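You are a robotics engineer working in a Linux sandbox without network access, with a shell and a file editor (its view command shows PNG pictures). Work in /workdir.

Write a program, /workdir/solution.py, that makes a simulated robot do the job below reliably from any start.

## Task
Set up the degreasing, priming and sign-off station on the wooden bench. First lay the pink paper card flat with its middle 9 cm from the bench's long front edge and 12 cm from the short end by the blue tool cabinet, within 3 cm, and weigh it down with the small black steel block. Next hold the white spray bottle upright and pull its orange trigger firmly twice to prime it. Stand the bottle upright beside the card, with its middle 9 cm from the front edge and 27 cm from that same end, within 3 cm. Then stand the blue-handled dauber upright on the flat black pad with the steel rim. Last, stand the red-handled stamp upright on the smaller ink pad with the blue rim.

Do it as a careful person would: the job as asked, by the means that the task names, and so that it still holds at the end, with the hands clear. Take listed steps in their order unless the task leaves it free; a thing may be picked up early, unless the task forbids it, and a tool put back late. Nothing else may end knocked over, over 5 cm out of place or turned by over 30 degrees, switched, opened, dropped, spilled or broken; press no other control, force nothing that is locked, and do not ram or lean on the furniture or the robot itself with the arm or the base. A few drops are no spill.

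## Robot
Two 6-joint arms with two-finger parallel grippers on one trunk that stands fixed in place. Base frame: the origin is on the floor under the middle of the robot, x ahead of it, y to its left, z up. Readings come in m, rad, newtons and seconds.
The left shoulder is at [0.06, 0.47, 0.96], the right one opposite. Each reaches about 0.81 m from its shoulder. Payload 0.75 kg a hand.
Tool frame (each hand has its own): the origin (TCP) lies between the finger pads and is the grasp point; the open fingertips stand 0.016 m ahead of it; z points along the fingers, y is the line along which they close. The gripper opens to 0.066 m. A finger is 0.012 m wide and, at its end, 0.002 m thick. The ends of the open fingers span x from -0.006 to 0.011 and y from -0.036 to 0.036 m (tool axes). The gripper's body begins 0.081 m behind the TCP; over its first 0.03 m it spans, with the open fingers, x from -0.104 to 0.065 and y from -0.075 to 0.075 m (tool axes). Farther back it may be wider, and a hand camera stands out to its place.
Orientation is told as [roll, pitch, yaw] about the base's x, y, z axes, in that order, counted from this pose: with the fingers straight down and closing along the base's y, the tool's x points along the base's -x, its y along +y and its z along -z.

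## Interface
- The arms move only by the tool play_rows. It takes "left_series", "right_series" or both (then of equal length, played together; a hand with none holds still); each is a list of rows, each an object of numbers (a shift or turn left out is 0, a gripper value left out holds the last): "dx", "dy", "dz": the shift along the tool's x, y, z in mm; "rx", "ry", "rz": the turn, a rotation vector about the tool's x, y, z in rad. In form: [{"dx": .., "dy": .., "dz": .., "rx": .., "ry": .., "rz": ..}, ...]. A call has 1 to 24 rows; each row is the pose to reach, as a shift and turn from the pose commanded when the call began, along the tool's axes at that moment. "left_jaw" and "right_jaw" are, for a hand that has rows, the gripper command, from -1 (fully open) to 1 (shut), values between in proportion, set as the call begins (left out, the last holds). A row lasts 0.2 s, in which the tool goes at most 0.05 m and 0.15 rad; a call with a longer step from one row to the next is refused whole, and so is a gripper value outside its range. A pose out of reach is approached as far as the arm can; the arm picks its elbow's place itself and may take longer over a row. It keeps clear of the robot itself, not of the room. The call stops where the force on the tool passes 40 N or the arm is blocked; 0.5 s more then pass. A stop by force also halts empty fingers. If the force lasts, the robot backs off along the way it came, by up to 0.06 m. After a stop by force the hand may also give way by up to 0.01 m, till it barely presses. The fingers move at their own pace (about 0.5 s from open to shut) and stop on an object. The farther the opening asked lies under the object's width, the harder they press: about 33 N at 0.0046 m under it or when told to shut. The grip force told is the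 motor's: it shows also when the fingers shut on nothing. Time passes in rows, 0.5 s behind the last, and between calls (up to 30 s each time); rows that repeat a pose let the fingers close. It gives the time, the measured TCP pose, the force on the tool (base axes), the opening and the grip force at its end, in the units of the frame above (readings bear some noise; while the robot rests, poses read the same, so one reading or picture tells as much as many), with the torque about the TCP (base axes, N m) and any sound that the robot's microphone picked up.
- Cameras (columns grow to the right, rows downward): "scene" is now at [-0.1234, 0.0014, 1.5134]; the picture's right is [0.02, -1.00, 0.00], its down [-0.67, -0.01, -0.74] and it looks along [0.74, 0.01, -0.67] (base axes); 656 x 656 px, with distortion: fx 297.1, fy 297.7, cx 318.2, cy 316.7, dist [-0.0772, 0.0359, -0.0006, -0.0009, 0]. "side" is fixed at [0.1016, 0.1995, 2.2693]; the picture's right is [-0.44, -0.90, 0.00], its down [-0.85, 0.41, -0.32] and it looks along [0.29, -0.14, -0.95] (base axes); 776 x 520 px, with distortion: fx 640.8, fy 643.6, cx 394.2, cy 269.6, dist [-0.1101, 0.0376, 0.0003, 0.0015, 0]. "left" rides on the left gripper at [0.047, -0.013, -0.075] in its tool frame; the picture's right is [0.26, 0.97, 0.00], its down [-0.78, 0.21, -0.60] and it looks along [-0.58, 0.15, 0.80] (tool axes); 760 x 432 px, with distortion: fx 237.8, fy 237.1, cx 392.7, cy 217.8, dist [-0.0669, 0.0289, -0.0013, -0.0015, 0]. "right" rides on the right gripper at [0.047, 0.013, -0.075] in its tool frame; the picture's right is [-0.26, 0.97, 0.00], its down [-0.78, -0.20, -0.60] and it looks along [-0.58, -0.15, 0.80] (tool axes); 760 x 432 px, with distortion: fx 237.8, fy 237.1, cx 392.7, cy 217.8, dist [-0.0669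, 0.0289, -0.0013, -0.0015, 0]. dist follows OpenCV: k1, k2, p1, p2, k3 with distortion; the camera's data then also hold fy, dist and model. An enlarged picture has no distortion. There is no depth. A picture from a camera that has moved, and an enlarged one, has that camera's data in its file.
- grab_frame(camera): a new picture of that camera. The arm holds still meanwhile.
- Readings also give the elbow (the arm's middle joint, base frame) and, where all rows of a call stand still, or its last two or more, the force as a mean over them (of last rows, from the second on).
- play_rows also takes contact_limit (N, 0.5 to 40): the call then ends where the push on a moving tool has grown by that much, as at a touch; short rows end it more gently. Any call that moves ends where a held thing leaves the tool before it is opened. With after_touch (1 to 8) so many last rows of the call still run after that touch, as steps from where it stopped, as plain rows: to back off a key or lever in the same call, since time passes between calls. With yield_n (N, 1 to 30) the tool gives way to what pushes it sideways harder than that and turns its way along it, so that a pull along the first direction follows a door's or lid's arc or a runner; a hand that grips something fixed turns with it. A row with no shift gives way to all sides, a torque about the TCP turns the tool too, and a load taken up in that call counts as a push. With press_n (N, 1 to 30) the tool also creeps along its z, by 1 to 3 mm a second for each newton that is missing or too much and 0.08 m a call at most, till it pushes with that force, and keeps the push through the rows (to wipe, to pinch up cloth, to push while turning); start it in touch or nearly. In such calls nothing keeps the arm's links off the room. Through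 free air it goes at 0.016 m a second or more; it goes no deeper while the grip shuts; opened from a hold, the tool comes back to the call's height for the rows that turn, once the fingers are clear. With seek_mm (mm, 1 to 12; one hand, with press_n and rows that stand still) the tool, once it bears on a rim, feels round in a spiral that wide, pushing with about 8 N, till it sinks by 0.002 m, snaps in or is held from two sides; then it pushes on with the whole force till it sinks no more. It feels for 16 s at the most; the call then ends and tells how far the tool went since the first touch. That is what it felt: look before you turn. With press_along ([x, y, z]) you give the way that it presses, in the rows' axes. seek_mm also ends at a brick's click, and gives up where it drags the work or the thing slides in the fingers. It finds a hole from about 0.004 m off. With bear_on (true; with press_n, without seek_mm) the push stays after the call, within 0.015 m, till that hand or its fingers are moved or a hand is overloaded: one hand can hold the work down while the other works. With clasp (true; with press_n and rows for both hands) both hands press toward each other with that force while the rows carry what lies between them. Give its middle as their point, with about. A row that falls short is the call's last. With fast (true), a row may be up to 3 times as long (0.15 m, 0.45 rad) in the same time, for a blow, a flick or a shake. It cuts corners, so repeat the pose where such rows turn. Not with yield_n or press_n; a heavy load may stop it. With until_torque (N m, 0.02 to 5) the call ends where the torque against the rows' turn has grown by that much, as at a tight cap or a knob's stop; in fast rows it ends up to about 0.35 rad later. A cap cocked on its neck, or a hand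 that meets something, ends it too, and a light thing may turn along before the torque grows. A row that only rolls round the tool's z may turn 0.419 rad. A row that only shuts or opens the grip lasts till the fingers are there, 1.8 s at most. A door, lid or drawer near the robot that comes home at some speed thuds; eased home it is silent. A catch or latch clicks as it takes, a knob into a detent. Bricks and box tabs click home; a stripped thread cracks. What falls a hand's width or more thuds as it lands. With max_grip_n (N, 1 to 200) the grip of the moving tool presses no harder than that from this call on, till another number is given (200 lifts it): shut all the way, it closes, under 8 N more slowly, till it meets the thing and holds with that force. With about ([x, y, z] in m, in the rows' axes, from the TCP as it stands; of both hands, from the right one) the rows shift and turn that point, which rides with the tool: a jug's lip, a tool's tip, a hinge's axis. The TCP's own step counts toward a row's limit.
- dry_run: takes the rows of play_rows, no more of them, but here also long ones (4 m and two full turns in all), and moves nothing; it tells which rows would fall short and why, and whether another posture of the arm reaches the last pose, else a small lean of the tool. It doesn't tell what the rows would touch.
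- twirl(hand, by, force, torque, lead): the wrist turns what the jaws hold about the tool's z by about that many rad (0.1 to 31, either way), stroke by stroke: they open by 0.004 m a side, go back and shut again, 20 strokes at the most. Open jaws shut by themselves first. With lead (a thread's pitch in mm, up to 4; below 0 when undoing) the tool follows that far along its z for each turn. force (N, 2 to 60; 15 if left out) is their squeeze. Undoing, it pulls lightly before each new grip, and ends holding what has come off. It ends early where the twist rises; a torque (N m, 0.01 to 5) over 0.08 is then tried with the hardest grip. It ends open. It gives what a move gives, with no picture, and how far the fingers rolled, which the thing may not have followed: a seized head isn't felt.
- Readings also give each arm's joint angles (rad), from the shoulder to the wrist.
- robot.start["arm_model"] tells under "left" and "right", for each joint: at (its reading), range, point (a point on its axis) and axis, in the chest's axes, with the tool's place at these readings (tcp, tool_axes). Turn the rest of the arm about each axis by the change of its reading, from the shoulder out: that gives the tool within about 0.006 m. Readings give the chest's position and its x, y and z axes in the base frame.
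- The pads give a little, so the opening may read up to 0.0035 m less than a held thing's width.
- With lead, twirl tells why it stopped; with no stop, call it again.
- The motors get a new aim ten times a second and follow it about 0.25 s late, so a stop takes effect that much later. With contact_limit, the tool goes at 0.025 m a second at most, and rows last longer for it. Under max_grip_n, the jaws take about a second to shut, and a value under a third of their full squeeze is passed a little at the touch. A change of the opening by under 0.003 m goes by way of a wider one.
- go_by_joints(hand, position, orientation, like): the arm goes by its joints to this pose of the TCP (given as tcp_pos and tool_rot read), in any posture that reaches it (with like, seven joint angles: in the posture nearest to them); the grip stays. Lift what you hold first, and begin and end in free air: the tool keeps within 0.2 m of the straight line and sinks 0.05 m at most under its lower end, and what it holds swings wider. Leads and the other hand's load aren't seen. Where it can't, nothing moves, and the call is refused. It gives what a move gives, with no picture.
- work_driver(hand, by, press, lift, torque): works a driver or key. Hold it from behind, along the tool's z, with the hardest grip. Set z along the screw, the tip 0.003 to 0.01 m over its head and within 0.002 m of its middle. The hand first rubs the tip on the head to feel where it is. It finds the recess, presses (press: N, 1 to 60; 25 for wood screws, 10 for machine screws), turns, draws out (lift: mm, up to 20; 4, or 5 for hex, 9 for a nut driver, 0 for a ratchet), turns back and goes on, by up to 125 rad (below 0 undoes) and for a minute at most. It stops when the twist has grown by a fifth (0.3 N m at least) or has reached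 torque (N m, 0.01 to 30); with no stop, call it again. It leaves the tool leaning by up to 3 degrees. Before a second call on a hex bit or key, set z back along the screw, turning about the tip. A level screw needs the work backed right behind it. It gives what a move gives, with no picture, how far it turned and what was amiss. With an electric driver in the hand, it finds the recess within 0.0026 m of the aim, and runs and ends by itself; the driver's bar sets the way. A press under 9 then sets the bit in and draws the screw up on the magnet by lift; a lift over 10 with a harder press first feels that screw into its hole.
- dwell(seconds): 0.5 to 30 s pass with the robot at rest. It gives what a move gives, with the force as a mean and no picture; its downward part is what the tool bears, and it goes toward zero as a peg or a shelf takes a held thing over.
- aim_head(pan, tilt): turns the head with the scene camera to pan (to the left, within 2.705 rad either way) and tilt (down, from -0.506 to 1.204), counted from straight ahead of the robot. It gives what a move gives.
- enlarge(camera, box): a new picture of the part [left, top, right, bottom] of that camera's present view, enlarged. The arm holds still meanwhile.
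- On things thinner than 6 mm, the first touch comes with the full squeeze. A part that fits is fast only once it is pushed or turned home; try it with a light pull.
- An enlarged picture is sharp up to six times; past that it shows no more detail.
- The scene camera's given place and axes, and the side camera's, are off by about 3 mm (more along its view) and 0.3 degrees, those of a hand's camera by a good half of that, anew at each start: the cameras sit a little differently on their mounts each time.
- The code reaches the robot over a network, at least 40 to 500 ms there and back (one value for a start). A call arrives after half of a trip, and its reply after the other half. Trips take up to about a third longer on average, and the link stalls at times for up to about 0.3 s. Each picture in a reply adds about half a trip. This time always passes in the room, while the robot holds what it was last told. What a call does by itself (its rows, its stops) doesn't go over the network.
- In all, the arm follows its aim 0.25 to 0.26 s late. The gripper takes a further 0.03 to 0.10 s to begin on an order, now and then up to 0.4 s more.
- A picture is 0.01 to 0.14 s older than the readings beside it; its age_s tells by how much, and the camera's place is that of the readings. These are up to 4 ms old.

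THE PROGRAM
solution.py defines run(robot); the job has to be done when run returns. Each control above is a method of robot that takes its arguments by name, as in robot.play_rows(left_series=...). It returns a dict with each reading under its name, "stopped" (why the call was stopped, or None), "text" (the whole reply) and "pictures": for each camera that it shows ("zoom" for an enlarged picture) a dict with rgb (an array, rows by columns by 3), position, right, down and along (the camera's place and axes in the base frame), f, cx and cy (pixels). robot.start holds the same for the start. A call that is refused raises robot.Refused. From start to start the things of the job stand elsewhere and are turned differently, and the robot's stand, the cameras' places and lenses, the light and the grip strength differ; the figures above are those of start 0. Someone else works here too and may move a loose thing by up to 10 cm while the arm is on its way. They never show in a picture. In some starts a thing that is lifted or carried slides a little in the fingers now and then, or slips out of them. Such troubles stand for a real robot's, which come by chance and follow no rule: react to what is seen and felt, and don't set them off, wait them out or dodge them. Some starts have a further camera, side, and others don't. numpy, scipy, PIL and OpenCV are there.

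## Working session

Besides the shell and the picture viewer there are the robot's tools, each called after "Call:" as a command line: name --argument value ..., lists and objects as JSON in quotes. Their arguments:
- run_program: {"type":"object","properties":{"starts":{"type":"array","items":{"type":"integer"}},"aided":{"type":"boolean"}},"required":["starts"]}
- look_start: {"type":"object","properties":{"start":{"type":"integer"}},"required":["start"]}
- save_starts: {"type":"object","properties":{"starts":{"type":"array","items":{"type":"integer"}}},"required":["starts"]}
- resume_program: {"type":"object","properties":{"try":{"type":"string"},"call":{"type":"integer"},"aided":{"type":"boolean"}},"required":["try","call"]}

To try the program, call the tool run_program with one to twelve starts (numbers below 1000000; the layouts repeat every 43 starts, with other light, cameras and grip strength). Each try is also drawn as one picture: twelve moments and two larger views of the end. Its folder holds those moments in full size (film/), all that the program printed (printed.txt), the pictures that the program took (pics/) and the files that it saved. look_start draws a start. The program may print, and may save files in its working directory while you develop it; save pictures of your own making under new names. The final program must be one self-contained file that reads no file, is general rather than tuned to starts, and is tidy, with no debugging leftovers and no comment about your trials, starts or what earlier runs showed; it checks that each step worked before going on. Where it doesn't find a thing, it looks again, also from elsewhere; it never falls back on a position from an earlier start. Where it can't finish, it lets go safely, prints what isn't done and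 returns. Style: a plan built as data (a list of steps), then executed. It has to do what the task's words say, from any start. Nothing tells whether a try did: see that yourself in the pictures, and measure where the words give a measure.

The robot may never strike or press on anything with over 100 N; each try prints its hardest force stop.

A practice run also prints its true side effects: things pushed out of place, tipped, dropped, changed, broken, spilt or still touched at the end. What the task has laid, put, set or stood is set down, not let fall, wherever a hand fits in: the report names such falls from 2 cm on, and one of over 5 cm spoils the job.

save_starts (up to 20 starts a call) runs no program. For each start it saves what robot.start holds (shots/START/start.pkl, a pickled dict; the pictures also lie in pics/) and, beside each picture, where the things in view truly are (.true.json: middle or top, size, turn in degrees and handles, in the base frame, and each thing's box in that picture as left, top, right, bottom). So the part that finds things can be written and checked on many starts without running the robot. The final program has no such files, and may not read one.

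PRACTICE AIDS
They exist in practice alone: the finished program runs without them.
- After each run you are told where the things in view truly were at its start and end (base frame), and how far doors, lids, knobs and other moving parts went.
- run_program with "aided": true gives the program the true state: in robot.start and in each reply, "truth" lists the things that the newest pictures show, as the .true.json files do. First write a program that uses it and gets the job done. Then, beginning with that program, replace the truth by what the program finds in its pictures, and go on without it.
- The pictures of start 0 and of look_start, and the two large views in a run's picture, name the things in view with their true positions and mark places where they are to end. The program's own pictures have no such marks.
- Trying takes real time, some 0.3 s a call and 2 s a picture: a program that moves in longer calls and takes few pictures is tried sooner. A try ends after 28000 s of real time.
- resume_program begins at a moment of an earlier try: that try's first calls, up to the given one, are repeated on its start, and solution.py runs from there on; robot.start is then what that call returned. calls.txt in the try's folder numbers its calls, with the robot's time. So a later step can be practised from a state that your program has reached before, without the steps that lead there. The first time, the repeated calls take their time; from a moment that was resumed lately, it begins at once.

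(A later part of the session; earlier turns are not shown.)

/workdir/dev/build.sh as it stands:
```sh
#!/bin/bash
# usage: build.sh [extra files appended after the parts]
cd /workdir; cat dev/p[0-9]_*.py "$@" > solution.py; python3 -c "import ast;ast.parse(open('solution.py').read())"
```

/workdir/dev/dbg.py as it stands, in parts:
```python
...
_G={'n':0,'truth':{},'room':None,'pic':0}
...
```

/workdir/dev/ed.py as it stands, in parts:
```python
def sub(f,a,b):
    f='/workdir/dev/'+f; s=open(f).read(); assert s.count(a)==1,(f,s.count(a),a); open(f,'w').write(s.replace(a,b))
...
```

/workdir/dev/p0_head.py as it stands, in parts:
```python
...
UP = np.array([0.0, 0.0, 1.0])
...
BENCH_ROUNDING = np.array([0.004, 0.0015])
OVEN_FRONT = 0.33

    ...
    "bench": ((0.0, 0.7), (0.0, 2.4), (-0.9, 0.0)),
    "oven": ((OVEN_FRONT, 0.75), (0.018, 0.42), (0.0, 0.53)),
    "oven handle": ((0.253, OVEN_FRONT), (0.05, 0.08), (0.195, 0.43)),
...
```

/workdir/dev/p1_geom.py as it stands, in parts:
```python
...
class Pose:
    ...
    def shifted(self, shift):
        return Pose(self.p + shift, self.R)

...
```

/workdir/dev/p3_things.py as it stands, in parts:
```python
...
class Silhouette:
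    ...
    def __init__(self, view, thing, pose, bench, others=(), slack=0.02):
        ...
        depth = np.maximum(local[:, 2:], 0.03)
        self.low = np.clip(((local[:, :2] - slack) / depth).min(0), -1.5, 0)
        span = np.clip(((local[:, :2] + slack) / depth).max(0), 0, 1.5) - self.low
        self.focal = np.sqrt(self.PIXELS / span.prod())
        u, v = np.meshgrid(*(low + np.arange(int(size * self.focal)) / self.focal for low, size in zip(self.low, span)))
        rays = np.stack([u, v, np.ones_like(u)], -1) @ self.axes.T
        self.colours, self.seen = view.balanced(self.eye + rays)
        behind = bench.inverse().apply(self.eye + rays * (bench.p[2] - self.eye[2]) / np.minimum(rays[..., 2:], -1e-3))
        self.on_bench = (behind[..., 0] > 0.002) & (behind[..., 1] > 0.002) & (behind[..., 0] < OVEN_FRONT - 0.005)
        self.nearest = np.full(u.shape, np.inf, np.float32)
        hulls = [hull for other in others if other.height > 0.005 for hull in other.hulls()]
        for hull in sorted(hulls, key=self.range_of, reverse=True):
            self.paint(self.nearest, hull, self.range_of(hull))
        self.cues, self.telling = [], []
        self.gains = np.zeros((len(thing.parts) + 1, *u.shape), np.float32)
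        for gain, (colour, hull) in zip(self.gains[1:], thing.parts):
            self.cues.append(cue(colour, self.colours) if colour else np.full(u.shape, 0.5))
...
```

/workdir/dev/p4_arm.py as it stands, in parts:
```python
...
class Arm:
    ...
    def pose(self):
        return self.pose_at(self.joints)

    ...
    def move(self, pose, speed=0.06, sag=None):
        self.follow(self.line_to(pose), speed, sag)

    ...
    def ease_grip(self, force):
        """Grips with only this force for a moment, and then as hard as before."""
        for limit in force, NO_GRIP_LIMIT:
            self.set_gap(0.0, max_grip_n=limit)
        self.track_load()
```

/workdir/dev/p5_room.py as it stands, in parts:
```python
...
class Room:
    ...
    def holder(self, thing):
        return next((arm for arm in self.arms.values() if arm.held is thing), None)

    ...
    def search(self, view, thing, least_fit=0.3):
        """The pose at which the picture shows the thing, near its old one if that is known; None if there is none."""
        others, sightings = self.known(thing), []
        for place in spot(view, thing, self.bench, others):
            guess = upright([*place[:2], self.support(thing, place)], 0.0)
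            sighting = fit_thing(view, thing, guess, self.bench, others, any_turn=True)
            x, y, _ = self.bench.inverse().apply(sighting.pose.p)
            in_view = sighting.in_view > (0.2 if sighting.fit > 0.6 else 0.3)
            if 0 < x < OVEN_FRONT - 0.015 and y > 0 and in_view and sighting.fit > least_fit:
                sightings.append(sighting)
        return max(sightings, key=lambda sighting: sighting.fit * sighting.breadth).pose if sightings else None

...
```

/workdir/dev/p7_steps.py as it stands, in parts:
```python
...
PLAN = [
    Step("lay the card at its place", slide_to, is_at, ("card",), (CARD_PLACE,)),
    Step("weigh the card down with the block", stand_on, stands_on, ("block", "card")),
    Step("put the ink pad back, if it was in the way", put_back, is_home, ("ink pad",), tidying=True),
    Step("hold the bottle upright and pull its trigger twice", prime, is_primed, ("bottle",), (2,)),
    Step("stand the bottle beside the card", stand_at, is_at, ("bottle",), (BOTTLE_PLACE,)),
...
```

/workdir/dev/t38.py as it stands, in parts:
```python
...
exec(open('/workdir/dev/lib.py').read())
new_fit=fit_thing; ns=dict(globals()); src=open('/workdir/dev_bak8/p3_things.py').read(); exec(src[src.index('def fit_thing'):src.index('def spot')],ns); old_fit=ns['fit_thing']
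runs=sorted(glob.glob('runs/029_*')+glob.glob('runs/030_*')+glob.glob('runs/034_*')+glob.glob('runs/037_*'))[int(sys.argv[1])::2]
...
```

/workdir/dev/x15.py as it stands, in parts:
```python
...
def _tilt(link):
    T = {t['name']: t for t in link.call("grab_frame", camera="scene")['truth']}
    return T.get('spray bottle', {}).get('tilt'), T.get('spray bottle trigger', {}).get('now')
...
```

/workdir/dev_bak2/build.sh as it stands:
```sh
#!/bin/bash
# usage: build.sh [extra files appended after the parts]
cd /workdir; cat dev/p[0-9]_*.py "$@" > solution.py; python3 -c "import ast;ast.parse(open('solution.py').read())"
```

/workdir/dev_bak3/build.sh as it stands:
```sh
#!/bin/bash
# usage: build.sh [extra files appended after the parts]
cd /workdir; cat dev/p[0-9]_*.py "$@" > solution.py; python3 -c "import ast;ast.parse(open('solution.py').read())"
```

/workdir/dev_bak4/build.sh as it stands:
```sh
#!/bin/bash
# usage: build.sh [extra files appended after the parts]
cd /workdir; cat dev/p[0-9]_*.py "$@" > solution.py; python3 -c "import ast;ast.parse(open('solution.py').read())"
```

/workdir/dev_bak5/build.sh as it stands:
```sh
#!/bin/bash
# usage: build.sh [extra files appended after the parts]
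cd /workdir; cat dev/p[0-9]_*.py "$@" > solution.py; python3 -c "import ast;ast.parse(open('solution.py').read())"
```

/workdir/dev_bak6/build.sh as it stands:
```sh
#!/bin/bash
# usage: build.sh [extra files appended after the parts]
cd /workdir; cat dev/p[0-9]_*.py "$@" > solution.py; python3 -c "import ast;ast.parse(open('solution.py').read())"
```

```bash
cd /workdir && grep -n OVEN_FRONT dev/p*.py | cut -c1-170 && python3 - <<'E'
exec(open('dev/ed.py').read())
sub('p0_head.py','OVEN_FRONT = 0.33','OVEN_FRONT = 0.325')
sub('p0_head.py','"oven": ((OVEN_FRONT, 0.75)','"oven": ((OVEN_FRONT - 0.005, 0.75)')
sub('p3_things.py','behind[..., 0] < OVEN_FRONT - 0.005','behind[..., 0] < OVEN_FRONT')
sub('p5_room.py','x < OVEN_FRONT - 0.015','x < OVEN_FRONT - 0.01')
E
bash dev/build.sh && (timeout 500 python3 dev/t40.py 50:51 99 $(seq 0 2 42) > /tmp/a.txt 2>&1 & timeout 500 python3 dev/t40.py 50:51 99 $(seq 1 2 41) > /tmp/b.txt 2>&1; wait); cat /tmp/a.txt /tmp/b.txt | cut -c1-12 | awk '{print $1}' | sort | uniq -c; grep -h BAD /tmp/a.txt /tmp/b.txt | cut -c1-400; grep -h "^ok  4 " /tmp/a.txt | cut -c1-600
```

```text
dev/p0_head.py:24:OVEN_FRONT = 0.33
dev/p0_head.py:29:    "oven": ((OVEN_FRONT, 0.75), (0.018, 0.42), (0.0, 0.53)),
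dev/p0_head.py:30:    "oven handle": ((0.253, OVEN_FRONT), (0.05, 0.08), (0.195, 0.43)),
dev/p0_head.py:31:    "oven dial": ((0.302, OVEN_FRONT), (0.09, 0.13), (0.05, 0.095)),
dev/p3_things.py:139:        self.on_bench = (behind[..., 0] > 0.002) & (behind[..., 1] > 0.002) & (behind[..., 0] < OVEN_FRONT - 0.005)
dev/p5_room.py:126:            if 0 < x < OVEN_FRONT - 0.015 and y > 0 and in_view and sighting.fit > least_fit:
     43 ok
ok  4 50 99 8s ink  r h106 t38T (200,180) | DRAG | card r h18 t30b (73,120) | bloc r h0 t0b (54,122) | ink  r h80 t38T (158,115) | bott l h-72 t90T (60,345) | PRIME | bott l h-85 t90T (55,342) | bott l h-89 t90T (80,280) | daub l h34 t60T (129,576) | stam r h-2 t52T (155,114)   overlap 11
```

```bash
cd /workdir && cat > dev/x17.py <<'E'

PLAN[:] = [PLAN[3]]
FIRM_PUSH = 22.0
def let_hang(room, holder): pass
_hu = hold_up
def hold_up(room, bottle, holder):
    _hu(room, bottle, holder)
    if not _G.get('forced'):
        _G['forced'] = True
        holder.move(holder.pose.shifted(UP * 0.005)); holder.ease_grip(1.5)
        _G['row'].append('FORCED t%s' % _tilt(room.link)[0])
E
bash dev/build.sh dev/dbg.py dev/x15.py dev/x17.py
```

```text
(no output)
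```

Call:
run_program --starts '[187,246,131,84]' --aided true

```text
start 187: the program ran to its end; ended at 143 s after 128 calls; force stops 0; side effects: none; picture: runs/066_start187/film.png
truly, at the start (base frame, m): index card middle [0.476, -0.173, 0.901], turned -180.0 degrees; fitting bench top top [0.78, 0.8, 0.9], turned -90.0 degrees; setting block middle [0.461, -0.386, 0.912], turned 176.0 degrees; spray bottle middle [0.505, -0.059, 1.035], turned 90.0 degrees; spray bottle trigger middle [0.505, -0.095, 1.125], turned to -0.0 degrees (shut 0.0, open 20.0); primer dauber middle [0.535, 0.388, 0.942], turned -134.0 degrees; primer pad middle [0.529, 0.276, 0.909], turned 117.0 degrees; rubber stamp middle [0.579, -0.267, 0.939], turned 56.0 degrees; ink pad middle [0.689, -0.165, 0.907], turned 39.0 degrees
truly, at the end (base frame, m): index card middle [0.476, -0.173, 0.901], turned -180.0 degrees; fitting bench top top [0.78, 0.8, 0.9], turned -90.0 degrees; setting block middle [0.461, -0.386, 0.912], turned 176.0 degrees; spray bottle middle [0.508, -0.04, 1.035], turned 88.0 degrees; spray bottle trigger middle [0.507, -0.076, 1.125], turned to -0.0 degrees (shut 0.0, open 20.0); primer dauber middle [0.535, 0.388, 0.942], turned -134.0 degrees; primer pad middle [0.529, 0.276, 0.909], turned 117.0 degrees; rubber stamp middle [0.579, -0.267, 0.939], turned 56.0 degrees; ink pad middle [0.689, -0.165, 0.907], turned 39.0 degrees; plastic cup middle [0.55, 0.51, 0.95], turned -180.0 degrees; kitchen scale tare button middle [0.514, 0.675, 0.919], slid to -0.0 (shut 0.0, open 0.002)
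truly, parts that move: spray bottle trigger turns from 0 (shut) to 20 (open) degrees: -0 at the start, -0 to 20 on the way, -0 at the end; kitchen scale tare button slides from 0 (shut) to 2 (open) mm: -0 at the start, -0 to -0 on the way, -0 at the end; right fitting bench drawer slides from 0 (shut) to 465 (open) mm: 0 at the start, 0 to 0 on the way, 0 at the end; warming oven door turns from 0 (shut) to 110 (open) degrees: 0 at the start, 0 to 0 on the way, 0 at the end; warming oven heat dial turns from 0 (shut) to 270 (open) degrees: -0 at the start, -0 to -0 on the way, -0 at the end
Setback: the bottle has slid down in the fingers.
All steps are done.
h208 dyaw 0 t0 | l slant 20 g32.5 | EASE 1 | FORCED t7 | down: h222 z12 t6 | saw 6 true 6 g32.3 | release t1->0 | after t0 | h208 dyaw 0 t0 | l slant 10 g32.5 | 0/14.1@10(25) | 0/20.0@12(29) | 1/20.0@15(31) | 1/20.0@19(34) | 1/20.0@21(35) | 0/20.0@23(36) | 0/15.3@8(28) | 0/20.0@10(30) | 0/20.0@13(33) | 0/20.0@17(35) | 0/20.0@20(36) | 0/20.0@22(39) | down: h208 z16 t1 | saw 2 true 1 g32.5 | release t1->0 | after t0

start 246: the program ran to its end; ended at 177 s after 183 calls; force stops 0; side effects: none; picture: runs/066_start246/film.png
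truly, at the start (base frame, m): index card middle [0.43, -0.243, 0.901], turned -180.0 degrees; fitting bench top top [0.73, 0.75, 0.9], turned -90.0 degrees; setting block middle [0.419, -0.429, 0.912], turned -149.0 degrees; spray bottle middle [0.404, -0.086, 1.035], turned 90.0 degrees; spray bottle trigger middle [0.404, -0.122, 1.125], turned to -0.0 degrees (shut 0.0, open 20.0); primer dauber middle [0.442, 0.313, 0.942], turned -180.0 degrees; primer pad middle [0.492, 0.078, 0.909], turned -43.0 degrees; rubber stamp middle [0.527, -0.38, 0.939], turned 61.0 degrees; ink pad middle [0.616, -0.198, 0.907], turned 54.0 degrees; plastic cup middle [0.5, 0.46, 0.95], turned -180.0 degrees; kitchen scale tare button middle [0.464, 0.625, 0.919], slid to -0.0 (shut 0.0, open 0.002); adhesive nozzle middle [0.64, 0.405, 0.93], turned -180.0 degrees; kitchen scale middle [0.55, 0.68, 0.909], turned -90.0 degrees; adhesive nozzle middle [0.67, 0.485, 0.93], turned -180.0 degrees; sponge middle [0.7, 0.3, 0.916]; adhesive nozzle middle [0.745, 0.43, 0.93], turned -180.0 degrees
truly, at the end (base frame, m): index card middle [0.43, -0.243, 0.901], turned -180.0 degrees; fitting bench top top [0.73, 0.75, 0.9], turned -90.0 degrees; setting block middle [0.419, -0.429, 0.912], turned -149.0 degrees; spray bottle middle [0.419, -0.106, 1.035], turned 75.0 degrees; spray bottle trigger middle [0.409, -0.141, 1.125], turned to -0.0 degrees (shut 0.0, open 20.0); primer dauber middle [0.442, 0.313, 0.942], turned -180.0 degrees; primer pad middle [0.492, 0.078, 0.909], turned -43.0 degrees; rubber stamp middle [0.527, -0.38, 0.939], turned 61.0 degrees; ink pad middle [0.616, -0.198, 0.907], turned 54.0 degrees; plastic cup middle [0.5, 0.46, 0.95], turned -180.0 degrees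; kitchen scale tare button middle [0.464, 0.625, 0.919], slid to -0.0 (shut 0.0, open 0.002); kitchen scale middle [0.55, 0.68, 0.909], turned -90.0 degrees
truly, parts that move: spray bottle trigger turns from 0 (shut) to 20 (open) degrees: -0 at the start, -0 to 20 on the way, -0 at the end; kitchen scale tare button slides from 0 (shut) to 2 (open) mm: -0 at the start, -0 to -0 on the way, -0 at the end; warming oven door turns from 0 (shut) to 110 (open) degrees: 0 at the start, 0 to 0 on the way, 0 at the end; right fitting bench drawer slides from 0 (shut) to 465 (open) mm: 0 at the start, 0 to 0 on the way, 0 at the end; warming oven heat dial turns from 0 (shut) to 270 (open) degrees: -0 at the start, -0 to -0 on the way, -0 at the end
Setback: the bottle has slid down in the fingers.
Setback: the bottle has slid down in the fingers.
All steps are done.
h209 dyaw 0 t0 | l slant 0 g32.1 | EASE 1 | FORCED t1 | down: h244 z0 t1 | saw 1 true 1 g23.7 | release t0->0 | after t0 | h209 dyaw 0 t1 | l slant 0 g30.7 | 3/16.8@10(21) | 3/20.0@12(24) | 2/20.0@18(27) | 3/20.0@20(28) | 1/20.0@13(25) | 5/20.0@17(28) | 3/19.9@6(26) | 3/19.9@12(30) | down: h217 z13 t5 | saw 4 true 5 g25.4 | release t4->0 | after t0 | h207 dyaw 0 t0 | l slant 20 g31.9 | 0/18.8@11(21) | 2/20.0@14(24) | 2/20.0@17(27) | 3/20.0@19(31) | 3/20.0@23(32) | 3/14.2@10(19) | 3/19.8@12(22) | 3/19.9@18(26) | 3/20.0@21(30) | 3/20.0@24(31) | down: h211 z17 t3 | saw 2 true 3 g29.4 | release t3->1 | after t0

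start 131: the program ran to its end; ended at 163 s after 150 calls; force stops 2, the hardest at 40 N; side effects: none; picture: runs/066_start131/film.png
truly, at the start (base frame, m): index card middle [0.427, -0.094, 0.901], turned 180.0 degrees; fitting bench top top [0.73, 0.95, 0.9], turned -90.0 degrees; setting block middle [0.43, -0.22, 0.912], turned 180.0 degrees; spray bottle middle [0.446, 0.175, 1.035], turned 90.0 degrees; spray bottle trigger middle [0.446, 0.139, 1.125], turned to -0.0 degrees (shut 0.0, open 20.0); primer dauber middle [0.42, 0.398, 0.942], turned 171.0 degrees; primer pad middle [0.478, 0.306, 0.909], turned 89.0 degrees; rubber stamp middle [0.666, -0.221, 0.939], turned 128.0 degrees; ink pad middle [0.63, 0.02, 0.907], turned -25.0 degrees; measuring jug middle [0.68, 0.34, 0.972], turned 20.0 degrees; warming oven door middle [0.711, -0.034, 1.215], turned to 0.0 degrees (shut 0.0, open 110.0)
truly, at the end (base frame, m): index card middle [0.427, -0.094, 0.901], turned 180.0 degrees; fitting bench top top [0.73, 0.95, 0.9], turned -90.0 degrees; setting block middle [0.43, -0.22, 0.912], turned 180.0 degrees; spray bottle middle [0.476, 0.109, 1.035], turned 76.0 degrees; spray bottle trigger middle [0.467, 0.073, 1.125], turned to -0.0 degrees (shut 0.0, open 20.0); primer dauber middle [0.42, 0.398, 0.942], turned 171.0 degrees; primer pad middle [0.478, 0.306, 0.909], turned 89.0 degrees; rubber stamp middle [0.666, -0.221, 0.939], turned 128.0 degrees; ink pad middle [0.63, 0.02, 0.907], turned -25.0 degrees; plastic cup middle [0.5, 0.66, 0.95], turned 180.0 degrees; kitchen scale tare button middle [0.464, 0.825, 0.919], slid to -0.0 (shut 0.0, open 0.002); adhesive nozzle middle [0.64, 0.605, 0.93], turned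 180.0 degrees
truly, parts that move: spray bottle trigger turns from 0 (shut) to 20 (open) degrees: -0 at the start, -0 to 20 on the way, -0 at the end; warming oven door turns from 0 (shut) to 110 (open) degrees: 0 at the start, 0 to 0 on the way, 0 at the end; kitchen scale tare button slides from 0 (shut) to 2 (open) mm: -0 at the start, -0 to -0 on the way, -0 at the end; right fitting bench drawer slides from 0 (shut) to 465 (open) mm: 0 at the start, 0 to 0 on the way, 0 at the end; warming oven heat dial turns from 0 (shut) to 270 (open) degrees: -0 at the start, -0 to -0 on the way, -0 at the end
Setback: the bottle has slid down in the fingers.
All steps are done.
h192 dyaw 0 t0 | l slant 14 g29.4 | down: h193 z26 t1 | saw 0 true 1 g29.4 | release t0->0 | after t0 | h211 dyaw 0 t0 | l slant 10 g32.7 | EASE 1 | FORCED t0 | down: h241 z0 t0 | saw 1 true 0 g24.7 | release t0->0 | after t0 | h208 dyaw -1 t0 | l slant 14 g32.5 | 0/18.9@4(28) | 0/20.0@8(33) | 2/20.0@11(38) | STOP 7/2.9@-1(3) | 5/16.8@5(32) | 7/20.0@7(36) | 12/20.0@9(40) | STOP 16/4.7@1(15) | down: h216 z-3 t14 | saw 14 true 14 g32.1 | release t0->0 | after t0

start 84: the program ran to its end; ended at 131 s after 128 calls; force stops 0; side effects: none; picture: runs/066_start84/film.png
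truly, at the start (base frame, m): index card middle [0.4, -0.13, 0.901], turned 180.0 degrees; fitting bench top top [0.68, 0.85, 0.9], turned -90.0 degrees; setting block middle [0.38, -0.32, 0.912], turned 180.0 degrees; spray bottle middle [0.431, -0.031, 1.035], turned 90.0 degrees; spray bottle trigger middle [0.431, -0.067, 1.125], turned to -0.0 degrees (shut 0.0, open 20.0); primer dauber middle [0.386, 0.412, 0.942], turned -12.0 degrees; primer pad middle [0.423, 0.217, 0.909], turned 17.0 degrees; rubber stamp middle [0.518, -0.256, 0.939], turned 114.0 degrees; ink pad middle [0.421, -0.221, 0.907], turned -168.0 degrees; warming oven door middle [0.661, -0.134, 1.215], turned to 0.0 degrees (shut 0.0, open 110.0); warming oven heat dial middle [0.644, -0.24, 0.972], turned to -0.0 degrees (shut 0.0, open 270.0); measuring jug middle [0.63, 0.24, 0.972], turned 20.0 degrees
truly, at the end (base frame, m): index card middle [0.4, -0.13, 0.904], turned 180.0 degrees; fitting bench top top [0.68, 0.85, 0.9], turned -90.0 degrees; setting block middle [0.38, -0.32, 0.912], turned 180.0 degrees; spray bottle middle [0.445, -0.056, 1.036], turned 75.0 degrees; spray bottle trigger middle [0.435, -0.089, 1.127], turned to -0.0 degrees (shut 0.0, open 20.0); primer dauber middle [0.386, 0.412, 0.942], turned -12.0 degrees; primer pad middle [0.423, 0.217, 0.909], turned 17.0 degrees; rubber stamp middle [0.518, -0.256, 0.939], turned 114.0 degrees; ink pad middle [0.421, -0.221, 0.907], turned -168.0 degrees; plastic cup middle [0.45, 0.56, 0.95], turned 180.0 degrees; kitchen scale tare button middle [0.414, 0.725, 0.919], slid to -0.0 (shut 0.0, open 0.002); adhesive nozzle middle [0.59, 0.505, 0.93], turned 180.0 degrees; kitchen scale middle [0.5, 0.78, 0.909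], turned -90.0 degrees; adhesive nozzle middle [0.62, 0.585, 0.93], turned 180.0 degrees
truly, parts that move: spray bottle trigger turns from 0 (shut) to 20 (open) degrees: -0 at the start, -0 to 20 on the way, -0 at the end; warming oven door turns from 0 (shut) to 110 (open) degrees: 0 at the start, 0 to 0 on the way, 0 at the end; warming oven heat dial turns from 0 (shut) to 270 (open) degrees: -0 at the start, -0 to -0 on the way, -0 at the end; kitchen scale tare button slides from 0 (shut) to 2 (open) mm: -0 at the start, -0 to -0 on the way, -0 at the end; right fitting bench drawer slides from 0 (shut) to 465 (open) mm: 0 at the start, 0 to 0 on the way, 0 at the end
Setback: the bottle has slid down in the fingers.
All steps are done.
h207 dyaw 0 t0 | l slant 1 g32.0 | EASE 1 | FORCED t1 | down: h245 z0 t1 | saw 3 true 1 g23.7 | release t0->0 | after t0 | h209 dyaw 0 t0 | l slant 10 g31.4 | 1/16.3@10(21) | 1/20.0@14(24) | 5/20.0@15(23) | 5/20.0@19(29) | 5/20.0@22(32) | 8/20.0@22(33) | 5/12.9@7(20) | 5/20.0@8(22) | 5/20.0@13(26) | 5/20.0@18(30) | 6/20.0@20(32) | 9/20.0@20(33) | 9/20.0@23(34) | down: h218 z6 t7 | saw 4 true 7 g28.2 | release t7->1 | after t1
```

```bash
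cd /workdir && bash dev/build.sh
```

```text
(no output)
```

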